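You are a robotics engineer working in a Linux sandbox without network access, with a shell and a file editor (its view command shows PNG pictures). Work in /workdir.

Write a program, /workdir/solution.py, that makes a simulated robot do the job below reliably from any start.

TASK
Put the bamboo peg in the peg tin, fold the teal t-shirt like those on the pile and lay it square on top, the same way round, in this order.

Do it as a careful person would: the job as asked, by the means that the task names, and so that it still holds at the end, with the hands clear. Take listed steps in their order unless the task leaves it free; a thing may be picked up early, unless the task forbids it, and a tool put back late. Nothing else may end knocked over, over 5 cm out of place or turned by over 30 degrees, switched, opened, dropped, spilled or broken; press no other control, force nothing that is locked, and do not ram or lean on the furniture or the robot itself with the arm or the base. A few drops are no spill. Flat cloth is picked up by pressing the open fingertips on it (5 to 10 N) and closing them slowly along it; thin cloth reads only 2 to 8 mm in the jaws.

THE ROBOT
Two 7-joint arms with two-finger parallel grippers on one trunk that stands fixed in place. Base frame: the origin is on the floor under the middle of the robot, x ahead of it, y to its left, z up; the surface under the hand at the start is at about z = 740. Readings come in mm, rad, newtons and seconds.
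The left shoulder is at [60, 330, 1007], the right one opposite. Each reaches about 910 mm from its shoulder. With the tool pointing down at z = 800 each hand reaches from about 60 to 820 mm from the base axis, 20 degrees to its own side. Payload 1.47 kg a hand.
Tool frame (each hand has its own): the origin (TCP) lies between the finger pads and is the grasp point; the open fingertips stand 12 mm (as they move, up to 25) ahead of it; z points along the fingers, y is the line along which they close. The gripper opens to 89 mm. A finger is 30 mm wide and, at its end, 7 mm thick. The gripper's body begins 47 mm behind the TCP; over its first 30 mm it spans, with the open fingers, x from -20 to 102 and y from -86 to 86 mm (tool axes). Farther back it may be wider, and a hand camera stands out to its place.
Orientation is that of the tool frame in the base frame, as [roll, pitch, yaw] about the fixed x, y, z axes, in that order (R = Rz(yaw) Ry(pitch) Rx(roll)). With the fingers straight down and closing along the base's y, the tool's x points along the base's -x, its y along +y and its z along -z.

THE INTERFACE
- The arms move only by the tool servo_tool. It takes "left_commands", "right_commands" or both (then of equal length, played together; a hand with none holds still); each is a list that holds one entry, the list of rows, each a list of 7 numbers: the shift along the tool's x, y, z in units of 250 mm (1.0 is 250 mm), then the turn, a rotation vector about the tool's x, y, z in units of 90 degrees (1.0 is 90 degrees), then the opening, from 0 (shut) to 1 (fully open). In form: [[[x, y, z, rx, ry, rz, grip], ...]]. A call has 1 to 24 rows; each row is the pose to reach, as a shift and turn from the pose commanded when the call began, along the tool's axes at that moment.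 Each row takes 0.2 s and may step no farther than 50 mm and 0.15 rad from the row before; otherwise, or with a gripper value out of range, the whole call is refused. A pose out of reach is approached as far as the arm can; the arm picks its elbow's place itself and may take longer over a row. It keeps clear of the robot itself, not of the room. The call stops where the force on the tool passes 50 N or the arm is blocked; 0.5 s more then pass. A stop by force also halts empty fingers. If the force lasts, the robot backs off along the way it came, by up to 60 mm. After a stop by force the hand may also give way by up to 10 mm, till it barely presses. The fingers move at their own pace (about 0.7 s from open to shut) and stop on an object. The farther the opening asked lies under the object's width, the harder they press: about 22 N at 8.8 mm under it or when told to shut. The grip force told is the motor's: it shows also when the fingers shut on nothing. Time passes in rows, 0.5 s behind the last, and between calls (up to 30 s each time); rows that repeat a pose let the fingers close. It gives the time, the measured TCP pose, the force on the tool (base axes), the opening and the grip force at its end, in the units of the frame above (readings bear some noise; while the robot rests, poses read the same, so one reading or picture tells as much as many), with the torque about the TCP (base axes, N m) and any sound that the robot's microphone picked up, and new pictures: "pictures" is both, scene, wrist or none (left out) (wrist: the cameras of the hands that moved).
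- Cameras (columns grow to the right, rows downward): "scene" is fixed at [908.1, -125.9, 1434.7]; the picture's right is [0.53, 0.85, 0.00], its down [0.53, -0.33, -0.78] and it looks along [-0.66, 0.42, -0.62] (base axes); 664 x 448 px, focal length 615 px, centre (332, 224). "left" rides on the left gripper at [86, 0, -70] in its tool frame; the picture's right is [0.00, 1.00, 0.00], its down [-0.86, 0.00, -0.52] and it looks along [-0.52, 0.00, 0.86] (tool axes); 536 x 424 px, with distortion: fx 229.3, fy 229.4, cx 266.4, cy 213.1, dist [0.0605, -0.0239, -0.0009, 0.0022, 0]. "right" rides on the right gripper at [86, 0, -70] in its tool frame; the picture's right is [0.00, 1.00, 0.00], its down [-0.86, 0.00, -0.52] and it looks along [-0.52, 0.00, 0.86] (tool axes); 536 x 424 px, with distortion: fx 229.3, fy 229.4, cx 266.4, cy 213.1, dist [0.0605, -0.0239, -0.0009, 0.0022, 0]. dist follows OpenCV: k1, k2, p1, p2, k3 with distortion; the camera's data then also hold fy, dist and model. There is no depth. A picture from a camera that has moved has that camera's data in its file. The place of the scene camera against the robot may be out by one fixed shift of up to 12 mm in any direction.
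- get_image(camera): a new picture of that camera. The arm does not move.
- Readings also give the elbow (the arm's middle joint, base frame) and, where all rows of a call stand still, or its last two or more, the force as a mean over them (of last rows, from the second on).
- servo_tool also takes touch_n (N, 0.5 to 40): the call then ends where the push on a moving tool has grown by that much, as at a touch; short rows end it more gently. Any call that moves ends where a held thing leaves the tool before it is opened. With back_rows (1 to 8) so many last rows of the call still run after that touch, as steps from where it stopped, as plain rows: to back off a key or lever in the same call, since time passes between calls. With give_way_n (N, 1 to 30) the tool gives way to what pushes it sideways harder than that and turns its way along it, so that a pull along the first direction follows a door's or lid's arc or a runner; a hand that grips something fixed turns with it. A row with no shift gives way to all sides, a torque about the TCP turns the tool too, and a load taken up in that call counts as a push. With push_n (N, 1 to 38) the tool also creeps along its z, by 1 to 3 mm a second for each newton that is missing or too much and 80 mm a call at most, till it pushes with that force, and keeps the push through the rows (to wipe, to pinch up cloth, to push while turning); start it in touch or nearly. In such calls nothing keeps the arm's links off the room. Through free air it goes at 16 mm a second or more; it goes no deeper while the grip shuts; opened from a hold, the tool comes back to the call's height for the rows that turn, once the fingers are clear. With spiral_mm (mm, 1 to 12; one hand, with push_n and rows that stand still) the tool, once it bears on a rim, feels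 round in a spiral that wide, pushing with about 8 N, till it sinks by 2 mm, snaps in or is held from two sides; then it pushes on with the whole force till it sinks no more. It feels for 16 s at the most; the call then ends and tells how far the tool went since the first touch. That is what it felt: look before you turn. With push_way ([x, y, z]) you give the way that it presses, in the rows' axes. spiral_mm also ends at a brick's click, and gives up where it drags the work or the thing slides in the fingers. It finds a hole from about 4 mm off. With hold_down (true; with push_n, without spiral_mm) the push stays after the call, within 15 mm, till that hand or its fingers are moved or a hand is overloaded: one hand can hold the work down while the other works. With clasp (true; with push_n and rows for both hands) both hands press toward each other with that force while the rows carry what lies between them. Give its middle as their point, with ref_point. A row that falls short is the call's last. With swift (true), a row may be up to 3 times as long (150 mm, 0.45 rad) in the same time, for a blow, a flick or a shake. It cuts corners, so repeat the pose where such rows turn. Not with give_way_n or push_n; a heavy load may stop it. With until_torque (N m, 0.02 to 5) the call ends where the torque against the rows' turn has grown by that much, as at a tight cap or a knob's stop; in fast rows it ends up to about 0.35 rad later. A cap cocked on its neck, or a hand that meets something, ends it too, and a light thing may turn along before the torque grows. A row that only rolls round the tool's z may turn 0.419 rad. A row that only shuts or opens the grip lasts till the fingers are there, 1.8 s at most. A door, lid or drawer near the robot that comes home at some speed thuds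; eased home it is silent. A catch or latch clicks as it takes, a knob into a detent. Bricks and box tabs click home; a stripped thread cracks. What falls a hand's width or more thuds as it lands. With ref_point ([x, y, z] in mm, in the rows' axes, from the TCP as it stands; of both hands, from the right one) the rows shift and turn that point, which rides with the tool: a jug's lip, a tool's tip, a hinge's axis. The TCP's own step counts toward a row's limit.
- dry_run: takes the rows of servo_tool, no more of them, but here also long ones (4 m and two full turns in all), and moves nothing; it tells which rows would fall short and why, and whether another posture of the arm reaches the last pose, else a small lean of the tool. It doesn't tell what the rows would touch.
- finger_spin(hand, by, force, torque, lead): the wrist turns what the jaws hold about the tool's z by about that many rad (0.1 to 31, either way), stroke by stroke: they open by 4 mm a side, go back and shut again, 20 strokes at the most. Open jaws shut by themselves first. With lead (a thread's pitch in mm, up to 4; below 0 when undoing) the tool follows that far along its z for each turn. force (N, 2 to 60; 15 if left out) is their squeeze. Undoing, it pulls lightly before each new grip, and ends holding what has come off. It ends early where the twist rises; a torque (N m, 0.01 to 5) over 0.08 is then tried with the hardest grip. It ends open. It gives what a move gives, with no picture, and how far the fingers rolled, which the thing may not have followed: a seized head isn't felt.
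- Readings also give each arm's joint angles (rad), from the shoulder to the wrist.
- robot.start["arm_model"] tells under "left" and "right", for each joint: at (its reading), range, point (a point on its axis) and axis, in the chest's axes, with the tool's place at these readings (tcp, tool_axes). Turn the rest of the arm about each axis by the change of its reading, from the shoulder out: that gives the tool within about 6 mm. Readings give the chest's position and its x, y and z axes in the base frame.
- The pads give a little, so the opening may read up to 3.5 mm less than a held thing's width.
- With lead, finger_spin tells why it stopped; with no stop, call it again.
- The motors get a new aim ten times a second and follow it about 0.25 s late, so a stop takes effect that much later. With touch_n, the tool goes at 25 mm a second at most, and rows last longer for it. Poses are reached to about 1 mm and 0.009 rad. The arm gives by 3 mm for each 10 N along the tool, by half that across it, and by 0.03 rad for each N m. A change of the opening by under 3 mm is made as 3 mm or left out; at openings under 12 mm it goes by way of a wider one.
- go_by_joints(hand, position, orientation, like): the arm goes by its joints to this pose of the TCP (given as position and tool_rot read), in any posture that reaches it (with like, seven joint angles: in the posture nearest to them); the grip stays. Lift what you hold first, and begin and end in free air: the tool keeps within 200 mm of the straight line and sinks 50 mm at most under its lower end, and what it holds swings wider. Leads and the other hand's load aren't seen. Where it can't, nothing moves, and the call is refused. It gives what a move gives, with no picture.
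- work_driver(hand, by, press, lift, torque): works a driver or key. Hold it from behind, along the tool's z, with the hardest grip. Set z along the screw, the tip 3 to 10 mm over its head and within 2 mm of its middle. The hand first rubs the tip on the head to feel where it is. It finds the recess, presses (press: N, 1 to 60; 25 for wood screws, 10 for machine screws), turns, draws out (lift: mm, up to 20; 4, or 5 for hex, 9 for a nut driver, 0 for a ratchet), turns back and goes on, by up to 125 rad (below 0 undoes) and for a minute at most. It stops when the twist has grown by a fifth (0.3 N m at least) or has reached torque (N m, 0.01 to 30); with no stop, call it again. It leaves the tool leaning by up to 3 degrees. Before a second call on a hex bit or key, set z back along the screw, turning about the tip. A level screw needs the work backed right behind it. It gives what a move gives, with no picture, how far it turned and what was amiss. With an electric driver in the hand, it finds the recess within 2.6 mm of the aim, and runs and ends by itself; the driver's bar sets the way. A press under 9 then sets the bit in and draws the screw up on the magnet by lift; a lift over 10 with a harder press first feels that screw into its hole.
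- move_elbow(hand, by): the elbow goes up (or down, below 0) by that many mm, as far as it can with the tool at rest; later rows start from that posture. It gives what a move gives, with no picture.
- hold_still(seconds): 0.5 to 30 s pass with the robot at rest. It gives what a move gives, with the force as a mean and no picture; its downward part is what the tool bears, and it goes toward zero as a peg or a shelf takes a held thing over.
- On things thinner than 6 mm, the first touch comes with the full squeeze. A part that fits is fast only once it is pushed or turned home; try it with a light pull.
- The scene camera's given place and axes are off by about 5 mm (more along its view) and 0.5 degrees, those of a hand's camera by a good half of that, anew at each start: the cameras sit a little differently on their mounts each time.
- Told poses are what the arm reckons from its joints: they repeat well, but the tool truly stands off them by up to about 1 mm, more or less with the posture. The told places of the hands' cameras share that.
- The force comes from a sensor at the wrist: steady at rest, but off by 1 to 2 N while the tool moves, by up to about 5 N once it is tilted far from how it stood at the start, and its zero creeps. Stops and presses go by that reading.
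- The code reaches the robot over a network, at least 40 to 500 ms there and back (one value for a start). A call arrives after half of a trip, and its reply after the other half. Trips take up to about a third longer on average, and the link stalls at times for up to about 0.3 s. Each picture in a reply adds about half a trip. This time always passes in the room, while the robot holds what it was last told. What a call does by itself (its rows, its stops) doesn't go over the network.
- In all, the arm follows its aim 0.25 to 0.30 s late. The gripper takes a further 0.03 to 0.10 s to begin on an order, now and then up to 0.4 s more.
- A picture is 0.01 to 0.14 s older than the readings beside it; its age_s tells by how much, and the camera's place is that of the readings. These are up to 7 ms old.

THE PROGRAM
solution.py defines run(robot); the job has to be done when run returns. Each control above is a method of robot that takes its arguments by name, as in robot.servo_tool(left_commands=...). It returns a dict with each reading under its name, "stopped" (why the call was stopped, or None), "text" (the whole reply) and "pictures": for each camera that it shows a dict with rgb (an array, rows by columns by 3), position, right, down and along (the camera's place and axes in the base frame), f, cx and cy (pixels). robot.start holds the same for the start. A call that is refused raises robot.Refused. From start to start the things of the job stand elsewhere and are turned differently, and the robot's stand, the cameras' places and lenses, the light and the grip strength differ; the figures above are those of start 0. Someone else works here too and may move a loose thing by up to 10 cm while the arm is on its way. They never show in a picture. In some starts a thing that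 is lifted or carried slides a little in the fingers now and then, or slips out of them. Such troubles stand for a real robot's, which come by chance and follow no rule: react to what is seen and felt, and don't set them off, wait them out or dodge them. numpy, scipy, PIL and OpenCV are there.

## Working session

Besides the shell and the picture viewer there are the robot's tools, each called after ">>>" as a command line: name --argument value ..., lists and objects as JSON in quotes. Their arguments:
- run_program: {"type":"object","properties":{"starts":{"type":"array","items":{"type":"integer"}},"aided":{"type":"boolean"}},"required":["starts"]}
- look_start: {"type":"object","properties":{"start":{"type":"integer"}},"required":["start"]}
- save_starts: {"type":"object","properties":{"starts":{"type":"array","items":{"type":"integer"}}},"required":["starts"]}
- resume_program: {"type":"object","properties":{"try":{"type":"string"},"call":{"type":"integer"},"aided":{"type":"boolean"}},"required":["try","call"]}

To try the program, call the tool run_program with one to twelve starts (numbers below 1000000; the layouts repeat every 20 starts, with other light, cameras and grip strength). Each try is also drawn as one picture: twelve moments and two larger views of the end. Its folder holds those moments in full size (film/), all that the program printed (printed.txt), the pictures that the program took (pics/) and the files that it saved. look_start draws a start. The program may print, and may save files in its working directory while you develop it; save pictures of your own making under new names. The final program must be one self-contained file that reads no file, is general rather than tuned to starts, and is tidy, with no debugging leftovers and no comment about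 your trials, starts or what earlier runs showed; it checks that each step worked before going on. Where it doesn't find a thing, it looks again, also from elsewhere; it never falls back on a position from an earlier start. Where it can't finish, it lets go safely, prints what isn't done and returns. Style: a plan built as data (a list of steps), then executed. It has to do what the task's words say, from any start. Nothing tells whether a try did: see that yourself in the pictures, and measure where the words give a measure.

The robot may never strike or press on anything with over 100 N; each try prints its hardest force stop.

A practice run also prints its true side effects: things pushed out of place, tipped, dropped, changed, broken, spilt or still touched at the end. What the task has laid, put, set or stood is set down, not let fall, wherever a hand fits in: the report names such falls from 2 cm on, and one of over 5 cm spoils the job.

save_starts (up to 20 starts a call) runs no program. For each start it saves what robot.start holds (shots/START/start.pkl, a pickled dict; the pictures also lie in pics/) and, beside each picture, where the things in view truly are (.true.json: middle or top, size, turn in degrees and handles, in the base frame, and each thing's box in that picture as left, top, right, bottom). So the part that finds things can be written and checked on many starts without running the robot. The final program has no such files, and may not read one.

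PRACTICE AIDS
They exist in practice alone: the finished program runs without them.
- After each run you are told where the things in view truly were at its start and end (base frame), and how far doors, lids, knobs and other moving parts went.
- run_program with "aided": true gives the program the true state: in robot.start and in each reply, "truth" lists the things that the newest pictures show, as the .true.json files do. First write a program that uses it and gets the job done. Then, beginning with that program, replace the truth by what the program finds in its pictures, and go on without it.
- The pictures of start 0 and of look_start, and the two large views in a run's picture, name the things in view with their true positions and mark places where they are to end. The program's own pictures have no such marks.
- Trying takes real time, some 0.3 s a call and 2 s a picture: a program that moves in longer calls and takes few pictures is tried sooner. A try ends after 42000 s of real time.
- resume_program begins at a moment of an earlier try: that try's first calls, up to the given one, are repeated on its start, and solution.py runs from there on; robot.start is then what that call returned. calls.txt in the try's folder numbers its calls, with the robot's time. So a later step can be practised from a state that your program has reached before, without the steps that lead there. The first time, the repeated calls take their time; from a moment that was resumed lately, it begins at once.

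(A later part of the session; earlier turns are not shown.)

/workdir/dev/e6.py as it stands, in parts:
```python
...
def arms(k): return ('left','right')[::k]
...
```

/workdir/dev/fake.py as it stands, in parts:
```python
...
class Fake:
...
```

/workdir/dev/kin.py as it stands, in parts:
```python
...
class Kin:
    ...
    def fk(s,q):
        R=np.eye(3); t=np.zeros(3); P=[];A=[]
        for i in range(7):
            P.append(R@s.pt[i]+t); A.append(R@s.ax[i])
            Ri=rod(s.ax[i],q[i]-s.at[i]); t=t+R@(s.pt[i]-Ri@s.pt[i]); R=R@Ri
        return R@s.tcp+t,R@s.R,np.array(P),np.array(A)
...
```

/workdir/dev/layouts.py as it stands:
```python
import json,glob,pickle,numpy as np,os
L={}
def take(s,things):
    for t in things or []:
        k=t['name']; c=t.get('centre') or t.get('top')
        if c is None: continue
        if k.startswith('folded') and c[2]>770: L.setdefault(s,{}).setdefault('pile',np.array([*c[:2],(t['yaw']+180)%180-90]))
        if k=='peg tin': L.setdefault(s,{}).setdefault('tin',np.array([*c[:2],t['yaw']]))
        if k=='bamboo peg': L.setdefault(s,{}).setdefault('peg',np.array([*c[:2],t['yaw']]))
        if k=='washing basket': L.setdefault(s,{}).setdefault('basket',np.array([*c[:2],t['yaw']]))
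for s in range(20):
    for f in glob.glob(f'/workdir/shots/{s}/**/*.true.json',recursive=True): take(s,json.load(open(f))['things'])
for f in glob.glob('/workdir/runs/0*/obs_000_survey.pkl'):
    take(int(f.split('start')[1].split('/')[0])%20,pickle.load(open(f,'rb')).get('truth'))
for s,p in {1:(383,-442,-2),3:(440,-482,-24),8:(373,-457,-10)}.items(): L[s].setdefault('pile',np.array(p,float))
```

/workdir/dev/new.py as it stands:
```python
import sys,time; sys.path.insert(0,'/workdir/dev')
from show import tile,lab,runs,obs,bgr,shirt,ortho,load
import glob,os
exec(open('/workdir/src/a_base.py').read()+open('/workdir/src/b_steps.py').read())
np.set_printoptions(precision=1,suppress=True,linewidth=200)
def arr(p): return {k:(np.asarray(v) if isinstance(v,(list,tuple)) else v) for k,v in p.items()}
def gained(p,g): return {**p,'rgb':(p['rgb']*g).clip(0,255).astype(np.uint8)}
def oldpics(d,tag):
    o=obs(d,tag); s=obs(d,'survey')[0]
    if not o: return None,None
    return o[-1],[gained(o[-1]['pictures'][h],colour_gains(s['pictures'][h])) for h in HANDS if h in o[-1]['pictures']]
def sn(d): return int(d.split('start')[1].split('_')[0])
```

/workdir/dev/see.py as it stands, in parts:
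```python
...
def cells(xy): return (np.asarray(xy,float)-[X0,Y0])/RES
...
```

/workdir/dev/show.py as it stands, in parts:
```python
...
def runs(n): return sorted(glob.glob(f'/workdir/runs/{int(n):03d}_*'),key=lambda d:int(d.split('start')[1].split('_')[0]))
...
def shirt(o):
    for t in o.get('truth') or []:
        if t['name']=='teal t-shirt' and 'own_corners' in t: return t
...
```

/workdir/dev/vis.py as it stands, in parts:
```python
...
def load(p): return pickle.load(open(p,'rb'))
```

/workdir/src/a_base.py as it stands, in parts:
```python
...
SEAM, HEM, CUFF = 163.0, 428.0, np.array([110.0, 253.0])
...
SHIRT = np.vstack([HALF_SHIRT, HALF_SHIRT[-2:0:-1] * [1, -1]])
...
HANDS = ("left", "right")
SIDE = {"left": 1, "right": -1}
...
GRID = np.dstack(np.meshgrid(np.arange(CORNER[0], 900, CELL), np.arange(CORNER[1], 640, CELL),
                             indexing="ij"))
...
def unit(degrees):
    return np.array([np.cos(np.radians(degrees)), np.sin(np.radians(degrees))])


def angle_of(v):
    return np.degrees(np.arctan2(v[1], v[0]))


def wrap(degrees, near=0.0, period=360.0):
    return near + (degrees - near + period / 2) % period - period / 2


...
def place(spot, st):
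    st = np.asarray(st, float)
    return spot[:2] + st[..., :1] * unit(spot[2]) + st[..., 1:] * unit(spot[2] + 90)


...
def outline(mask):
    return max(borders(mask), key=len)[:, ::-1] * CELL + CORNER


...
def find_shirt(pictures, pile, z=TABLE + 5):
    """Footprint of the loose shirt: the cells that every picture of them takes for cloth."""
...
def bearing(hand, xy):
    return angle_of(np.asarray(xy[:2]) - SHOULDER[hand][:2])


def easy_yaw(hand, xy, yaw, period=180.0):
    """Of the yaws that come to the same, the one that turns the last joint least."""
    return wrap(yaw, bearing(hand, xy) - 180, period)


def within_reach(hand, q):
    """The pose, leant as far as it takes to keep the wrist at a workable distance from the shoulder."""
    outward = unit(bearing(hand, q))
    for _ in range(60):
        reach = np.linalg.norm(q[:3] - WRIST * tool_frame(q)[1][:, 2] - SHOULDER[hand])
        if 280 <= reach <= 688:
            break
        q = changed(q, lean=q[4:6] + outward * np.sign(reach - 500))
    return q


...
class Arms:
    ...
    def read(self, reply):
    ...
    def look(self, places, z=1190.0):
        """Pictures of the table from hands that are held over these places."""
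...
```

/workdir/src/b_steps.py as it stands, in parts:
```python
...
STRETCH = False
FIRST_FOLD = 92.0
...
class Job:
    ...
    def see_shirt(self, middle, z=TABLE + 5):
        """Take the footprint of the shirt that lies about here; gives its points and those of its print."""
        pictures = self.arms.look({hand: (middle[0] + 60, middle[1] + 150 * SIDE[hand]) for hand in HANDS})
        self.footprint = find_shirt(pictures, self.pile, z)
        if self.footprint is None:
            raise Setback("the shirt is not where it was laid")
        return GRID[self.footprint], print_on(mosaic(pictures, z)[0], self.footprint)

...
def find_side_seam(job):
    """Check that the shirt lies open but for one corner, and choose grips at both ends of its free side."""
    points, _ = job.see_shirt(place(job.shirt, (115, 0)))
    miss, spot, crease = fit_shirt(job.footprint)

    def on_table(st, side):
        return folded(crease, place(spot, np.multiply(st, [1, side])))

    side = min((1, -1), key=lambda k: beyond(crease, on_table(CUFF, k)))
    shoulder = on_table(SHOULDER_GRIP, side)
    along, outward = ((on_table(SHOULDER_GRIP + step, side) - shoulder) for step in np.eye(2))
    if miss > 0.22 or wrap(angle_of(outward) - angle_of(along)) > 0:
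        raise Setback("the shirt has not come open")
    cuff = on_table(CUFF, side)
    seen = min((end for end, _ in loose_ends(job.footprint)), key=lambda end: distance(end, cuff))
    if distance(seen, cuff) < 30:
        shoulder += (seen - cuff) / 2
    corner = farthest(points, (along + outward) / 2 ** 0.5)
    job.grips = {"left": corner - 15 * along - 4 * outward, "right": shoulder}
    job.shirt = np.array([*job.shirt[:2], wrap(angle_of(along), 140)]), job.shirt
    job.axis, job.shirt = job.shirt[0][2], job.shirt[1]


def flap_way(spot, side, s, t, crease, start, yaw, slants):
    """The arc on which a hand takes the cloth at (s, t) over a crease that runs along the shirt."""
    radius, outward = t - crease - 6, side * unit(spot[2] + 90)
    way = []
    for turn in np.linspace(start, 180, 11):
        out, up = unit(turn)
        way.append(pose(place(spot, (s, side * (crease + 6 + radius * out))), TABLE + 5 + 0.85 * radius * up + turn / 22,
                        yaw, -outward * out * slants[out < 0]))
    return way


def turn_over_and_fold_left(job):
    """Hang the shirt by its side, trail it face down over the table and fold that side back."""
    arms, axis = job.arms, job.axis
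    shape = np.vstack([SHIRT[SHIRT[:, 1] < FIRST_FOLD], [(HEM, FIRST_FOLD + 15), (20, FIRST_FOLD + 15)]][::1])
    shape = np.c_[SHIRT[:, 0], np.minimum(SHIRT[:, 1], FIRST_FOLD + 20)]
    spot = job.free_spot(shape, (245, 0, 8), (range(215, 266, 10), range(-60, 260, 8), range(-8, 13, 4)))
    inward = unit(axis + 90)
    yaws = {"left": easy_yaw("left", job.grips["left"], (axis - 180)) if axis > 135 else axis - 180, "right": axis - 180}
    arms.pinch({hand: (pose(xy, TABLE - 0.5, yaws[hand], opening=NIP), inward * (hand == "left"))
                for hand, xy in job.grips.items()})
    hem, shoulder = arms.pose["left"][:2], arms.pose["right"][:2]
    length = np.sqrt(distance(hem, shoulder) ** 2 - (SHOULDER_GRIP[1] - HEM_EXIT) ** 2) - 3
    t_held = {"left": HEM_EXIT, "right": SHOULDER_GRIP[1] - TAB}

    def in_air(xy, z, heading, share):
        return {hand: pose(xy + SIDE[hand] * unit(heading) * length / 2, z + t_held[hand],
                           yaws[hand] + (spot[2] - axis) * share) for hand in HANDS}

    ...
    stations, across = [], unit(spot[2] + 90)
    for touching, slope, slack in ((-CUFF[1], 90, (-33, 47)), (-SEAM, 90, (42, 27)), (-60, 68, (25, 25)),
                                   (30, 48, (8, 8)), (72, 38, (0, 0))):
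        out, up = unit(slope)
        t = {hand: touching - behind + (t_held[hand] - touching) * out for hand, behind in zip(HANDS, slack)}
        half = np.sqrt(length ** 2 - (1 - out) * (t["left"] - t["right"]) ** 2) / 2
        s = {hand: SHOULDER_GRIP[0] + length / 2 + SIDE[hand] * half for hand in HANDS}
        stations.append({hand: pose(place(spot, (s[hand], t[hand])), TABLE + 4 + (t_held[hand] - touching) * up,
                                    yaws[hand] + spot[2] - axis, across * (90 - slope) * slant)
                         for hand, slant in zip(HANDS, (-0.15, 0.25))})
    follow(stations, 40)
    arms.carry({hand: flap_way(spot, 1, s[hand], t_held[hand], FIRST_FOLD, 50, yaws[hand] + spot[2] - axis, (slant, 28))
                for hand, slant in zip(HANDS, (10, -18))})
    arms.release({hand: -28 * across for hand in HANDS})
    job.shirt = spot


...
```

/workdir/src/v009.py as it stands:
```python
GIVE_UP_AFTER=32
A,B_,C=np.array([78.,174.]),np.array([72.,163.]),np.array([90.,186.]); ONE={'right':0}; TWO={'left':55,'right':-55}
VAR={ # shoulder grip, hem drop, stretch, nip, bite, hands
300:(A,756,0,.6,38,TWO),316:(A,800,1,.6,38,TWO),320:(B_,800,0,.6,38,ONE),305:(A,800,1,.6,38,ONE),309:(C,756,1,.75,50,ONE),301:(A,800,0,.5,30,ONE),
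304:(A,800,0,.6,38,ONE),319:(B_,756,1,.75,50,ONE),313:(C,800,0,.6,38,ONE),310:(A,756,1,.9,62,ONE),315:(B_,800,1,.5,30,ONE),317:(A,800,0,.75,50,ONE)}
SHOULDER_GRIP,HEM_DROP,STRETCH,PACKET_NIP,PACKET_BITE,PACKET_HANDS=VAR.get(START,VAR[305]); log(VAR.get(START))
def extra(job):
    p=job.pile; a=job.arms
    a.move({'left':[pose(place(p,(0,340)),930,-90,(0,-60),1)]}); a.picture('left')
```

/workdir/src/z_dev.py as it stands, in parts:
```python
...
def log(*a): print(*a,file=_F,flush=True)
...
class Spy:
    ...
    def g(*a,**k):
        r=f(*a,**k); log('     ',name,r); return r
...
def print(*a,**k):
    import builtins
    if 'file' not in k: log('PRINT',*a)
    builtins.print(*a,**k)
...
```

View /workdir/v/a.jpg

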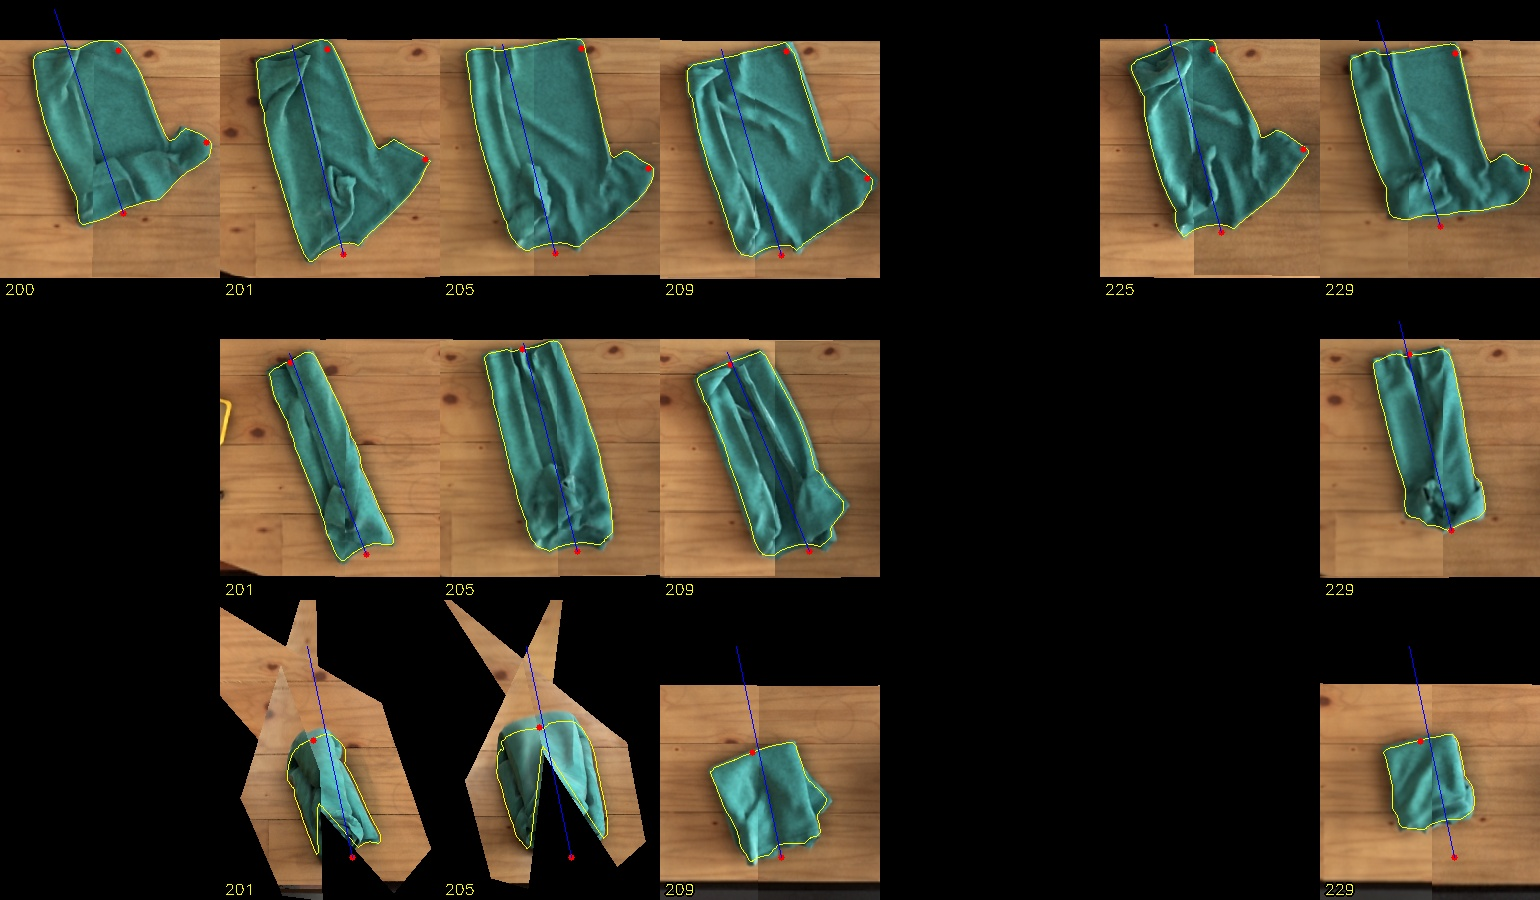

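```bash
cd /workdir; python3 - <<'EOF'
s=open('src/b_steps.py').read()
def rep(a,b):
    global s
    assert s.count(a)==1,a
    s=s.replace(a,b)
rep('''    job.shirt = np.array([*job.shirt[:2], wrap(angle_of(along), 140)]), job.shirt
    job.axis, job.shirt = job.shirt[0][2], job.shirt[1]
''','''    job.shirt = np.r_[place(spot, (0, 0)), wrap(angle_of(along), 140)]
''')
rep('''    arms, axis = job.arms, job.axis
    shape = np.vstack([SHIRT[SHIRT[:, 1] < FIRST_FOLD], [(HEM, FIRST_FOLD + 15), (20, FIRST_FOLD + 15)]][::1])
''','''    arms, axis = job.arms, job.shirt[2]
''')
rep('''{"left": easy_yaw("left", job.grips["left"], (axis - 180)) if axis > 135 else axis - 180, "right": axis - 180}''','''{"left": axis - 180, "right": axis - 180}''')
rep("slants[out < 0]","slants[int(out < 0)]")
rep("-t * -1","t")
open('src/b_steps.py','w').write(s)
EOF
cat > dev/fake2.py <<'EOF'
"""Runs the steps on the kinematic stand-in with made-up sightings."""
import sys; sys.path.insert(0,'/workdir/dev')
from fake import Fake
import pickle,numpy as np
from layouts import L
def go(n,extra='',verbose=False):
    G={}; exec(open('/workdir/src/a_base.py').read()+open('/workdir/src/b_steps.py').read()+extra,G)
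    l=L[n%20]; f=Fake(n); place=G['place']; cells=G['cells_in']; GRID=G['GRID']; SH=G['SHIRT']
    pile=l.get('pile',np.array([400,-470.,10]))
    G['find_tin']=lambda P:l['tin'].copy(); G['find_pile']=lambda P:pile.copy()
    G['find_peg']=lambda P,z=None:(l['tin'] if z else l['peg']).copy()
    heap=np.array([(452,0),(400,10),(320,100),(335,210),(490,150),(495,55)],float)
    G['find_shirt']=lambda *a:cells(heap); le=G['loose_ends']
    G['find_hanging_corner']=lambda P,top:np.array([390,15,988.])
    G['Arms'].picture=lambda s,h:None
    D=np.load('/workdir/dev/D.npy')
    def step():
        fr=sys._getframe(); names=[]
        while fr: names.append(fr.f_code.co_name); fr=fr.f_back
        return next((x for x in names if x in [s.action.__name__ for s in G['PLAN']]),'x')
    def see(s,middle,z=0):
        s.arms.look({hand:(middle[0]+60,middle[1]+150*G['SIDE'][hand]) for hand in G['HANDS']}); st=step()
        poly={'find_side_seam':D,'find_right_side':np.c_[SH[:,0],np.minimum(SH[:,1],92)],'find_hem':np.c_[SH[:,0],SH[:,1].clip(-93,93)],'find_packet':np.c_[SH[:,0].clip(0,226),SH[:,1].clip(-93,93)]}.get(st)
        s.footprint=cells(place(s.shirt,poly)); return GRID[s.footprint],GRID[s.footprint][:500*(st=='find_side_seam')]
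    G['Job'].see_shirt=see
    sv=f.servo_tool
    def servo(**k):
        o=sv(**k)
        if step()=='put_peg_in_tin' and f.g['left']==0: o['left_grip_width']=16
        for h in f.track:
            if f.track[h]:
                Q=np.array(f.track[h]); 
                if verbose or abs(Q[:,6]).max()>2.9 or Q[:,3].max()>2.55 or abs(Q[:,5]).max()>2.0: print('    ',f.n,step(),h,np.round(f.p[h]),'j7',Q[:,6].min().round(2),Q[:,6].max().round(2),'j4',Q[:,3].max().round(2),'j6',Q[:,5].min().round(2),Q[:,5].max().round(2),file=sys.stderr)
        return o
    f.servo_tool=servo
    fs=G['Job'].free_spot
    def free(s,shape,*a):
        r=fs(s,shape,*a); p=place(r,G['dense'](shape,12.)); print('   spot',r,'tin',G['gap'](s.tin,G['TIN'],p).min().round(),'board',G['gap'](s.pile,G['BOARD'],p).min().round(),file=sys.stderr); return r
    G['Job'].free_spot=free; G['MOST_SETBACKS']=0
    print('start',n,file=sys.stderr); G['run'](f); print('   time',round(f.t),'calls',f.n,file=sys.stderr)
if __name__=='__main__':
    for n in sys.argv[1:]: go(int(n.rstrip('v')),verbose=n.endswith('v'))
EOF
python3 - <<'EOF'
exec(open('/workdir/dev/new.py').read())
from layouts import L
import re
d=[x for x in runs(8) if sn(x)==229][0]; o,P=oldpics(d,'look1'); m=find_shirt(P,L[9]['pile'])
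print([l[:130] for l in open(d+'/log.txt') if 'lay1' in l])
e=outline(m)[::4]; np.save('/workdir/dev/D.npy',e-[335,45]); print((e-[335,45]).min(0),(e-[335,45]).max(0))
print(load('/workdir/shots/0/start.pkl')['arm_model']['left']['range'])
EOF
python3 dev/fake2.py 0v 2>&1 | cut -c1-170
```

```text
['14 [lay1] t=48.6 wall=1034 l:[372, 280, 776] F[0.5, -2.4, -0.5] w3.6 r:[374, -188, 782] F[-0.3, 2.3, 0.1] w4.1 \n', '15 [lay1] t=49.4 wall=1069 l:[335, 281, 756] F[0.2, -2.1, -0.6] w3.6 r:[336, -186, 762] F[-0.1, 2.3, -0.1] w4.1 \n']
[ -49. -281.] [263.  222.2]
[[-3.05433, 3.05433], [-2.02458, 2.05949], [-3.05433, 3.05433], [-0.05236, 3.15905], [-3.05433, 3.05433], [-1.65806, 3.10669], [-3.05433, 3.05433]]
start 0
     3 find_things left [ 470.  330. 1194.] j7 0.0 0.0 j4 1.54 j6 1.75 1.75
     3 find_things right [ 470. -230. 1194.] j7 0.24 0.24 j4 1.49 j6 1.75 1.75
     4 find_things left [ 470.  330. 1194.] j7 0.0 0.0 j4 1.54 j6 1.75 1.75
     4 find_things right [ 470. -230. 1194.] j7 0.24 0.24 j4 1.49 j6 1.75 1.75
     5 put_peg_in_tin left [ 470.  330. 1194.] j7 0.0 0.0 j4 1.54 j6 1.75 1.75
     5 put_peg_in_tin right [ 470. -230. 1194.] j7 0.24 0.24 j4 1.49 j6 1.75 1.75
     6 put_peg_in_tin left [325. 359. 894.] j7 -0.13 -0.02 j4 2.82 j6 0.97 1.62
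     7 put_peg_in_tin left [326. 359. 767.] j7 -0.14 -0.13 j4 2.92 j6 0.44 0.83
     8 put_peg_in_tin left [326. 359. 767.] j7 -0.15 -0.15 j4 2.92 j6 0.44 0.44
     9 put_peg_in_tin left [327. 359. 817.] j7 -0.15 -0.15 j4 2.9 j6 0.58 0.7
     10 put_peg_in_tin left [519. 447. 818.] j7 -0.04 0.87 j4 2.81 j6 0.65 0.69
     11 put_peg_in_tin left [519. 447. 784.] j7 0.87 0.87 j4 2.23 j6 0.6 0.69
     12 put_peg_in_tin left [519. 447. 768.] j7 0.87 0.87 j4 2.23 j6 0.56 0.59
     13 put_peg_in_tin left [519. 447. 824.] j7 0.88 0.88 j4 2.23 j6 0.56 0.71
     14 put_peg_in_tin left [519. 447. 924.] j7 0.88 0.88 j4 2.18 j6 0.8 0.98
     15 lift_by_loose_end left [ 470.  330. 1194.] j7 -0.01 0.88 j4 2.1 j6 0.98 1.75
     15 lift_by_loose_end right [ 470. -230. 1194.] j7 0.24 0.24 j4 1.49 j6 1.75 1.75
     16 lift_by_loose_end left [ 350.  294. 1002.] j7 0.08 0.76 j4 2.47 j6 1.53 1.92
     16 lift_by_loose_end right [453.   1. 974.] j7 0.43 1.92 j4 1.85 j6 1.15 1.68
     17 lift_by_loose_end right [446.  19. 884.] j7 1.9 1.94 j4 1.97 j6 0.92 1.15
     18 lift_by_loose_end right [446.  19. 764.] j7 1.93 1.94 j4 2.04 j6 0.62 0.86
     19 lift_by_loose_end right [ 430.  -27. 1368.] j7 -0.64 1.93 j4 2.03 j6 0.74 1.67
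     20 lift_by_loose_end right [ 430.  -34. 1474.] j7 -1.21 -0.77 j4 1.4 j6 1.45 1.67
     21 catch_hanging_corner left [340. 264. 924.] j7 0.35 0.45 j4 2.56 j6 1.77 1.85
     22 catch_hanging_corner left [490. 264. 924.] j7 0.39 0.53 j4 2.46 j6 1.75 1.77
     23 catch_hanging_corner left [415. 264. 924.] j7 0.44 0.48 j4 2.35 j6 1.75 1.75
     24 catch_hanging_corner left [ 391.   23. 1004.] j7 0.48 0.82 j4 2.62 j6 1.21 1.67
   spot [390.  70.   0.] tin 132.0 board 30.0
     25 spread_along_diagonal left [390. 304. 780.] j7 0.9 1.57 j4 2.75 j6 0.45 1.69
     25 spread_along_diagonal right [ 390. -165.  786.] j7 -1.6 -1.23 j4 2.64 j6 0.45 1.74
     26 spread_along_diagonal left [390. 318. 860.] j7 1.54 1.56 j4 2.75 j6 0.45 0.76
     26 spread_along_diagonal right [ 390. -179.  866.] j7 -1.32 -1.27 j4 2.66 j6 0.45 0.73
     27 find_side_seam left [ 565.  220. 1214.] j7 0.22 1.56 j4 2.65 j6 0.85 1.94
     27 find_side_seam right [ 563.  -81. 1214.] j7 -1.26 0.47 j4 2.58 j6 0.8 1.92
   spot [245.   4.   8.] tin 212.0 board 29.0
     28 turn_over_and_fold_left left [374. 277. 884.] j7 0.22 2.54 j4 2.69 j6 0.86 1.94
     28 turn_over_and_fold_left right [626.  70. 884.] j7 -1.75 0.47 j4 1.17 j6 1.2 1.92
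     29 turn_over_and_fold_left left [362. 263. 764.] j7 2.54 2.64 j4 2.82 j6 0.37 0.76
     29 turn_over_and_fold_left right [626.  71. 764.] j7 -1.79 -1.76 j4 1.11 j6 0.99 1.16
     30 turn_over_and_fold_left left [ 603.  114. 1216.] j7 0.88 2.64 j4 2.82 j6 0.52 1.88
     30 turn_over_and_fold_left right [ 379. -115. 1234.] j7 -1.82 0.1 j4 1.43 j6 1.03 1.9
     31 turn_over_and_fold_left left [ 654. -154. 1207.] j7 0.86 0.88 j4 1.2 j6 0.59 1.53
     31 turn_over_and_fold_left right [ 385. -318. 1234.] j7 -0.03 0.09 j4 1.61 j6 1.87 1.89
     32 turn_over_and_fold_left left [624. 186. 809.] j7 0.23 0.85 j4 1.81 j6 0.66 1.26
     32 turn_over_and_fold_left right [304. 145. 819.] j7 0.02 0.8 j4 2.26 j6 0.49 1.81
     33 turn_over_and_fold_left left [635. 106. 775.] j7 0.26 0.74 j4 1.8 j6 0.75 1.35
     33 turn_over_and_fold_left right [318.  44. 775.] j7 -0.37 0.94 j4 2.46 j6 0.28 0.74
     34 turn_over_and_fold_left left [638.  78. 855.] j7 0.72 0.75 j4 1.08 j6 1.37 1.56
     34 turn_over_and_fold_left right [322.  16. 855.] j7 -0.42 -0.08 j4 2.55 j6 0.29 0.49
     35 find_right_side left [ 521.  164. 1214.] j7 0.34 0.7 j4 1.26 j6 1.56 1.88
     35 find_right_side right [ 521. -136. 1214.] j7 0.02 0.42 j4 2.55 j6 0.55 1.9
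     36 fold_right left [669. -90. 884.] j7 0.34 0.75 j4 1.39 j6 0.89 1.88
     36 fold_right right [ 395. -222.  884.] j7 0.19 0.39 j4 2.58 j6 0.84 1.9
     37 fold_right left [668. -73. 763.] j7 0.72 0.75 j4 1.17 j6 0.7 0.85
     37 fold_right right [ 392. -203.  764.] j7 0.17 0.23 j4 2.68 j6 0.4 0.75
     38 fold_right left [661.   1. 775.] j7 0.2 0.82 j4 1.51 j6 0.6 0.97
     38 fold_right right [359.  42. 777.] j7 -0.06 0.97 j4 2.67 j6 0.47 0.85
     39 fold_right left [658.  29. 855.] j7 0.13 0.19 j4 1.58 j6 0.6 0.74
     39 fold_right right [355.  69. 857.] j7 0.93 0.97 j4 2.1 j6 0.76 0.98
     40 find_hem left [ 518.  184. 1214.] j7 0.21 0.35 j4 1.61 j6 0.79 1.87
     40 find_hem right [ 518. -116. 1214.] j7 0.41 0.92 j4 1.95 j6 1.05 1.91
     41 fold_in_half left [651. 123. 884.] j7 0.31 1.7 j4 1.59 j6 0.98 1.87
     41 fold_in_half right [668.  -1. 884.] j7 0.42 1.61 j4 1.27 j6 1.19 1.91
     42 fold_in_half left [630. 120. 766.] j7 1.66 1.68 j4 1.72 j6 0.69 0.87
     42 fold_in_half right [647.  -4. 766.] j7 1.59 1.6 j4 1.32 j6 0.88 1.09
     43 fold_in_half left [304.  75. 792.] j7 1.7 2.21 j4 2.84 j6 0.2 0.8
     43 fold_in_half right [321. -48. 792.] j7 1.61 1.86 j4 2.71 j6 0.25 0.95
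     44 fold_in_half left [276.  72. 872.] j7 2.23 2.3 j4 2.89 j6 0.2 0.56
     44 fold_in_half right [293. -52. 872.] j7 1.84 1.98 j4 2.78 j6 0.24 0.55
     45 find_packet left [ 454.  175. 1214.] j7 0.39 2.31 j4 2.81 j6 0.61 1.82
     45 find_packet right [ 454. -125. 1215.] j7 0.48 1.98 j4 2.72 j6 0.6 1.83
     46 find_packet right [ 408. -375. 1104.] j7 0.03 0.48 j4 2.05 j6 1.52 1.83
     47 lay_on_pile right [460.  34. 884.] j7 0.02 2.15 j4 2.16 j6 1.12 1.52
     48 lay_on_pile right [435.  31. 769.] j7 2.1 2.14 j4 1.91 j6 0.82 1.01
     49 lay_on_pile right [ 278.    9. 1027.] j7 2.14 2.42 j4 2.3 j6 0.81 1.26
     50 lay_on_pile right [ 537. -438. 1027.] j7 1.74 2.38 j4 2.27 j6 1.26 1.28
     51 lay_on_pile right [ 318. -341.  829.] j7 1.76 2.07 j4 2.87 j6 0.76 1.22
     52 lay_on_pile right [ 282. -326.  909.] j7 2.07 2.09 j4 2.86 j6 0.83 1.23
     53 check_pile left [ 470.  200. 1104.] j7 0.32 0.39 j4 1.82 j6 1.48 1.82
     53 check_pile right [ 408. -375. 1105.] j7 -0.0 2.07 j4 2.78 j6 1.23 1.52
   time 141 calls 53
```

```bash
cd /workdir; sed -i 's/Q\[:,3\].max()>2.55 or abs(Q\[:,5\]).max()>2.0/Q[:,3].max()>2.97/' dev/fake2.py; python3 dev/fake2.py 1 2 3 4 5 6 7 8 9 10 11 12 13 14 15 16 17 18 19 2>&1 | cut -c1-150 | grep -v "time"; python3 - <<'EOF' 2>&1 | cut -c1-150
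import sys; sys.path.insert(0,'/workdir/dev')
from fake2 import go
for n in (0,16): go(n,"\nPACKET_HANDS={'left':55,'right':-55}; STRETCH=1\n")
EOF
```

```text
start 1
   spot [390.  30.   0.] tin 75.0 board 86.0
   spot [245.  -4.   8.] tin 114.0 board 100.0
start 2
   spot [350. 100.   0.] tin 40.0 board 22.0
!! call 28 row 13 right unreachable [ 525.  -50. 1214.] [ 0.54  0.62  0.01  0.41 -0.01  2.11  0.54]
   spot [245.  44.   8.] tin 135.0 board 26.0
!! call 29 row 1 right unreachable [ 525.  -50. 1214.] [ 0.54  0.62  0.    0.41 -0.    2.11  0.54]
start 3
   spot [390.  30.   0.] tin 47.0 board 83.0
   spot [245.  -4.   8.] tin 99.0 board 99.0
start 4
   spot [270. 180.  -5.] tin 22.0 board 14.0
   spot [235. 164.  -4.] tin 38.0 board 21.0
   close call 33 [116, 11, 10, 15] [641. 263. 809.] [322. 290. 819.]
!! call 36 row 10 right unreachable [ 508.  -21. 1215.] [ 0.6   0.59  0.01  0.47 -0.01  2.08  0.61]
!! call 37 row 1 right unreachable [ 508.  -21. 1215.] [ 0.6   0.59  0.    0.47 -0.    2.08  0.6 ]
   close call 39 [115, 7, 11, 15] [639.  76. 775.] [354. 173. 777.]
   close call 40 [110, 5, 11, 15] [641. 104. 855.] [356. 201. 857.]
   close call 41 [93, 1, 11, 15] [ 509.  298. 1215.] [ 508.   -2. 1214.]
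start 5
   spot [390.  70.   0.] tin 98.0 board 30.0
   spot [245.  -4.   8.] tin 171.0 board 40.0
start 6
   spot [270. 110.  -5.] tin 40.0 board 25.0
   spot [245.  84.   4.] tin 37.0 board 22.0
   close call 40 [133, 5, 11, 15] [658.  82. 855.] [358. 140. 857.]
   close call 41 [125, 0, 11, 15] [ 519.  249. 1214.] [ 519.  -51. 1214.]
start 7
   spot [390. 100.   0.] tin 33.0 board 28.0
   spot [245.  28.   8.] tin 136.0 board 26.0
start 8
   spot [390. -20.   0.] tin 34.0 board 45.0
!! call 28 row 13 left unreachable [ 565.  130. 1214.] [ 0.38  0.61  0.01  0.42 -0.01  2.11  0.38]
   spot [245.  -4.   8.] tin 71.0 board 114.0
!! call 29 row 1 left unreachable [ 565.  130. 1214.] [ 0.38  0.61  0.01  0.42 -0.    2.11  0.38]
     30 turn_over_and_fold_left left [362. 173. 764.] j7 2.81 2.91 j4 2.72 j6 0.39 0.75
     31 turn_over_and_fold_left left [ 603.  106. 1216.] j7 0.89 2.93 j4 2.71 j6 0.52 1.88
start 9
   spot [390.  80.   0.] tin 106.0 board 32.0
   spot [245.  12.   8.] tin 200.0 board 30.0
start 10
   spot [390.  30.   0.] tin 68.0 board 102.0
   spot [245.  -4.   8.] tin 180.0 board 126.0
start 11
   spot [330. 250.  -5.] tin 32.0 board 28.0
   spot [245. 188.   8.] tin 35.0 board 23.0
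!! call 31 row 14 right unreachable [ 467.   24. 1233.] [ 0.73  0.59 -0.04  0.4   0.03  2.1  -0.53]
   close call 33 [128, 11, 10, 15] [621. 369. 809.] [304. 329. 819.]
   close call 39 [124, 7, 11, 15] [661. 185. 775.] [359. 226. 777.]
   close call 40 [119, 5, 11, 15] [658. 213. 855.] [355. 253. 857.]
   close call 41 [104, 1, 11, 15] [ 518.  368. 1214.] [ 513.   64. 1214.]
!! call 46 row 13 right unreachable [ 453.   59. 1214.] [ 0.79  0.63 -0.02  0.4   0.02  2.08  0.78]
!! call 47 row 1 right unreachable [ 453.   59. 1214.] [ 0.78  0.63 -0.01  0.4   0.01  2.08  0.78]
start 12
   spot [290. 210. -10.] tin 34.0 board 25.0
!! call 28 row 12 right unreachable [ 463.   40. 1214.] [ 0.74  0.62 -0.    0.4   0.    2.1   0.74]
   spot [245. 180.   0.] tin 33.0 board 27.0
!! call 29 row 1 right unreachable [ 463.   40. 1214.] [ 0.74  0.62 -0.    0.4   0.    2.1   0.74]
   close call 33 [115, 11, 10, 15] [644. 307. 809.] [323. 312. 819.]
   close call 39 [113, 7, 10, 15] [657. 127. 775.] [362. 205. 777.]
   close call 40 [110, 5, 11, 15] [657. 155. 855.] [362. 233. 857.]
   close call 41 [93, 1, 11, 15] [ 521.  331. 1214.] [ 518.   28. 1214.]
start 13
   spot [390. -40.   5.] tin 36.0 board 36.0
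   spot [245.  -4.   8.] tin 63.0 board 126.0
     29 turn_over_and_fold_left left [355. 166. 884.] j7 0.39 2.95 j4 2.63 j6 0.85 2.09
     30 turn_over_and_fold_left left [344. 150. 764.] j7 2.95 3.05 j4 2.73 j6 0.39 0.76
     31 turn_over_and_fold_left left [ 602.  107. 1216.] j7 0.9 3.05 j4 2.72 j6 0.52 1.87
start 14
   spot [290. 180.   0.] tin 44.0 board 22.0
!! call 28 row 13 right unreachable [ 465.   30. 1214.] [ 0.72  0.62  0.01  0.4  -0.01  2.12  0.73]
   spot [245. 148.   8.] tin 41.0 board 25.0
!! call 29 row 1 right unreachable [ 465.   30. 1214.] [ 0.73  0.62  0.    0.4  -0.    2.12  0.73]
!! call 31 row 20 left unreachable [ 607.  256. 1216.] [ 0.13  0.62  0.03  0.4  -0.02  2.08  0.62]
   close call 39 [133, 8, 11, 15] [661. 145. 775.] [359. 186. 777.]
   close call 40 [126, 5, 11, 15] [658. 173. 855.] [355. 213. 857.]
   close call 41 [115, 1, 11, 15] [ 518.  328. 1215.] [ 515.   25. 1214.]
   close call 45 [137, 3, 23, 23] [282. 213. 872.] [293.  92. 872.]
   close call 46 [139, 0, 23, 23] [ 454.  319. 1215.] [ 454.   19. 1214.]
start 15
   spot [390.  20.   0.] tin 40.0 board 93.0
!! call 28 row 13 right unreachable [ 565. -130. 1214.] [ 0.37  0.6   0.02  0.43 -0.01  2.1   0.38]
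   spot [245.  -4.   8.] tin 61.0 board 126.0
!! call 29 row 1 right unreachable [ 565. -130. 1214.] [ 0.38  0.6   0.    0.43 -0.    2.1   0.38]
start 16
   spot [390. 100.   0.] tin 59.0 board 27.0
   spot [245.  36.   8.] tin 154.0 board 26.0
start 17
   spot [390.  30.   0.] tin 58.0 board 102.0
   spot [245.  -4.   8.] tin 183.0 board 126.0
start 18
   spot [390.  30.   0.] tin 74.0 board 102.0
   spot [245.  -4.   8.] tin 167.0 board 126.0
start 19
   spot [270. 190. -10.] tin 24.0 board -12.0
   spot [215. 188.  -8.] tin 28.0 board 2.0
!! call 31 row 21 left unreachable [ 591.  194. 1216.] [ 0.24  0.66  0.04  0.33 -0.03  2.13  0.48]
!! call 32 row 2 left unreachable [ 583.  100. 1216.] [0.39 0.78 0.05 0.12 0.   2.09 0.52]
!! call 33 row 1 left unreachable [ 568.  -83. 1186.] [ 0.73  0.91 -1.62  0.12  1.57  1.88  0.45]
   close call 33 [88, 16, 6, 17] [628. 259. 809.] [311. 308. 819.]
!! call 34 row 1 left unreachable [628. 258. 798.] [ 0.11  1.48 -1.49  0.12  1.57  1.9  -0.14]
   close call 34 [48, 3, 6, 15] [617. 179. 775.] [296. 206. 775.]
!! call 35 row 1 left unreachable [616. 174. 775.] [ 0.51  1.59 -2.07  0.12  1.57  1.91  0.21]
!! call 36 row 1 left unreachable [613. 151. 882.] [ 0.55  1.41 -2.1   0.12  1.57  2.06  0.16]
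   close call 36 [136, 0, 7, 19] [ 485.  288. 1215.] [ 485.  -12. 1214.]
   close call 40 [112, 7, 10, 15] [613.  74. 775.] [332. 193. 777.]
   close call 41 [113, 5, 11, 15] [616. 102. 855.] [336. 221. 857.]
!! call 42 row 10 right unreachable [ 488.    8. 1214.] [ 0.67  0.67 -0.02  0.31  0.01  2.15  0.67]
   close call 42 [85, 1, 11, 15] [ 488.  308. 1214.] [ 488.    8. 1214.]
!! call 43 row 1 right unreachable [ 488.    8. 1214.] [ 0.67  0.67 -0.01  0.31  0.    2.15  0.67]
   close call 43 [134, 12, 23, 23] [637. 192. 884.] [620.  69. 884.]
!! call 44 row 1 right unreachable [620.  69. 860.] [ 0.58  1.41 -1.45  0.08  1.57  1.7   2.05]
   close call 44 [123, 11, 23, 23] [616. 195. 766.] [599.  72. 766.]
!! call 45 row 1 right unreachable [594.  73. 804.] [ 0.61  1.5  -1.45  0.08  1.57  1.65  2.06]
   close call 45 [36, 11, 15, 14] [297. 238. 792.] [274. 117. 792.]
!! call 46 row 1 right unreachable [270. 117. 792.] [ 1.12  1.48 -1.29  0.08  1.25  1.89  2.41]
   close call 46 [18, 2, 15, 14] [271. 241. 872.] [246. 121. 872.]
!! call 47 row 1 right unreachable [246. 121. 884.] [ 1.19  1.29 -1.14  0.08  1.03  2.05  2.42]
   close call 47 [10, 2, 15, 19] [ 423.  317. 1215.] [ 423.   17. 1214.]
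start 0
   spot [390.  70.   0.] tin 132.0 board 30.0
   spot [245.   4.   8.] tin 212.0 board 29.0
   time 145 calls 54
start 16
   spot [390. 100.   0.] tin 59.0 board 27.0
   spot [245.  36.   8.] tin 154.0 board 26.0
   time 146 calls 55
```

```bash
cd /workdir; python3 - <<'EOF'
import sys; sys.path.insert(0,'dev')
from kin import *
K=Kin('left')
for j4 in (0.2,0.3,0.4,0.5,0.6,0.7,0.8,1.0):
    p,R,P,A=K.fk(np.array([0,0.6,0,j4,0,2.0,0])); w=p-(235-24.5)*R[:,2]; print(j4,np.linalg.norm(w-[60,330,1007]).round(), (w-P[5]).round(), (w-P[6]).round())
s=open('src/b_steps.py').read()
def rep(a,b):
    global s
    assert s.count(a)==1,a
    s=s.replace(a,b)
rep('''        pictures = self.arms.look({hand: (middle[0] + 60, middle[1] + 150 * SIDE[hand]) for hand in HANDS})
''','''        x = min(middle[0] + 60, 525)
        pictures = self.arms.look({"left": (x, max(middle[1] + 150, 150)), "right": (x, min(middle[1] - 150, -100))})
''')
rep('''{"left": axis - 180, "right": axis - 180}''','''{hand: min(axis - 180, bearing(hand, xy) - 20) for hand, xy in job.grips.items()}''')
rep('''yaws[hand] + (spot[2] - axis) * share)''','''yaws[hand] * (1 - share) + yaw * share)''')
rep('''    inward = unit(axis + 90)
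''','''    inward, yaw = unit(axis + 90), spot[2] - 180
''')
rep('''                                    yaws[hand] + spot[2] - axis, across''','''                                    yaw, across''')
rep('''yaws[hand] + spot[2] - axis, (slant, 28)''','''yaw, (slant, 28)''')
open('src/b_steps.py','w').write(s)
s=open('dev/fake2.py').read()
rep('''s.arms.look({hand:(middle[0]+60,middle[1]+150*G['SIDE'][hand]) for hand in G['HANDS']})''','''x=min(middle[0]+60,525); s.arms.look({"left": (x, max(middle[1] + 150, 150)), "right": (x, min(middle[1] - 150, -100))})''')
open('dev/fake2.py','w').write(s)
EOF
```

```text
0.2 694.0 [84.  0. -9.] [-20.   0.  57.]
0.3 694.0 [ 83.   0. -17.] [-15.   0.  59.]
0.4 691.0 [ 80.   0. -25.] [-9.  0. 60.]
0.5 687.0 [ 78.   0. -33.] [-3.  0. 61.]
0.6 682.0 [ 74.   0. -41.] [ 4.  0. 61.]
0.7 674.0 [ 69.   0. -48.] [10.  0. 60.]
0.8 665.0 [ 64.   0. -55.] [16.  0. 59.]
1.0 642.0 [ 52.   0. -66.] [27.  0. 54.]
```

```bash
cd /workdir; sed -i 's/if 280 <= reach <= 688:/if 280 <= reach <= 678:/' src/a_base.py; python3 dev/fake2.py 2 4 8 11 12 13 14 15 19 2>&1 | cut -c1-150 | grep -v "time"
```

```text
start 2
   spot [350. 100.   0.] tin 40.0 board 22.0
   spot [245.  44.   8.] tin 135.0 board 26.0
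start 4
   spot [270. 180.  -5.] tin 22.0 board 14.0
   spot [235. 164.  -4.] tin 38.0 board 21.0
   close call 33 [116, 11, 10, 15] [641. 263. 809.] [322. 290. 819.]
   close call 39 [115, 7, 11, 15] [639.  76. 775.] [354. 173. 777.]
   close call 40 [110, 5, 11, 15] [641. 104. 855.] [356. 201. 857.]
   close call 41 [98, 1, 11, 15] [ 509.  298. 1215.] [ 509. -100. 1214.]
start 8
   spot [390. -20.   0.] tin 34.0 board 45.0
   spot [245.  -4.   8.] tin 71.0 board 114.0
start 11
   spot [330. 250.  -5.] tin 32.0 board 28.0
   spot [245. 188.   8.] tin 35.0 board 23.0
   close call 33 [128, 11, 10, 15] [621. 369. 809.] [304. 329. 819.]
   close call 39 [124, 7, 11, 15] [661. 185. 775.] [359. 226. 777.]
   close call 40 [121, 5, 11, 15] [658. 213. 855.] [355. 253. 857.]
   close call 41 [113, 0, 10, 15] [ 518.  368. 1214.] [ 518. -100. 1214.]
start 12
   spot [290. 210. -10.] tin 34.0 board 25.0
   spot [245. 180.   0.] tin 33.0 board 27.0
   close call 33 [115, 11, 10, 15] [644. 307. 809.] [323. 312. 819.]
   close call 39 [113, 7, 10, 15] [657. 127. 775.] [362. 205. 777.]
   close call 40 [110, 5, 11, 15] [657. 155. 855.] [362. 233. 857.]
   close call 41 [98, 1, 11, 15] [ 521.  331. 1214.] [ 521. -100. 1214.]
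start 13
   spot [390. -40.   5.] tin 36.0 board 36.0
   spot [245.  -4.   8.] tin 63.0 board 126.0
start 14
   spot [290. 180.   0.] tin 44.0 board 22.0
   spot [245. 148.   8.] tin 41.0 board 25.0
   close call 39 [133, 8, 11, 15] [661. 145. 775.] [359. 186. 777.]
   close call 40 [126, 5, 11, 15] [658. 173. 855.] [355. 213. 857.]
   close call 41 [116, 0, 11, 15] [ 518.  328. 1215.] [ 518. -100. 1214.]
   close call 45 [137, 3, 23, 23] [282. 213. 872.] [293.  92. 872.]
   close call 46 [139, 0, 23, 23] [ 454.  319. 1215.] [ 454. -100. 1214.]
start 15
   spot [390.  20.   0.] tin 40.0 board 93.0
   spot [245.  -4.   8.] tin 61.0 board 126.0
start 19
   spot [270. 190. -10.] tin 24.0 board -12.0
   spot [215. 188.  -8.] tin 28.0 board 2.0
   close call 33 [106, 11, 10, 15] [628. 259. 809.] [311. 308. 819.]
   close call 39 [112, 7, 10, 15] [613.  74. 775.] [332. 193. 777.]
   close call 40 [113, 5, 11, 15] [616. 102. 855.] [336. 221. 857.]
   close call 41 [91, 1, 11, 15] [ 488.  308. 1214.] [ 488. -100. 1214.]
```

```bash
cd /workdir; cat src/a_base.py src/b_steps.py src/z_dev.py src/v009.py > solution.py; python3 -c "import ast;ast.parse(open('solution.py').read())"
```

```text
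(no output)
```

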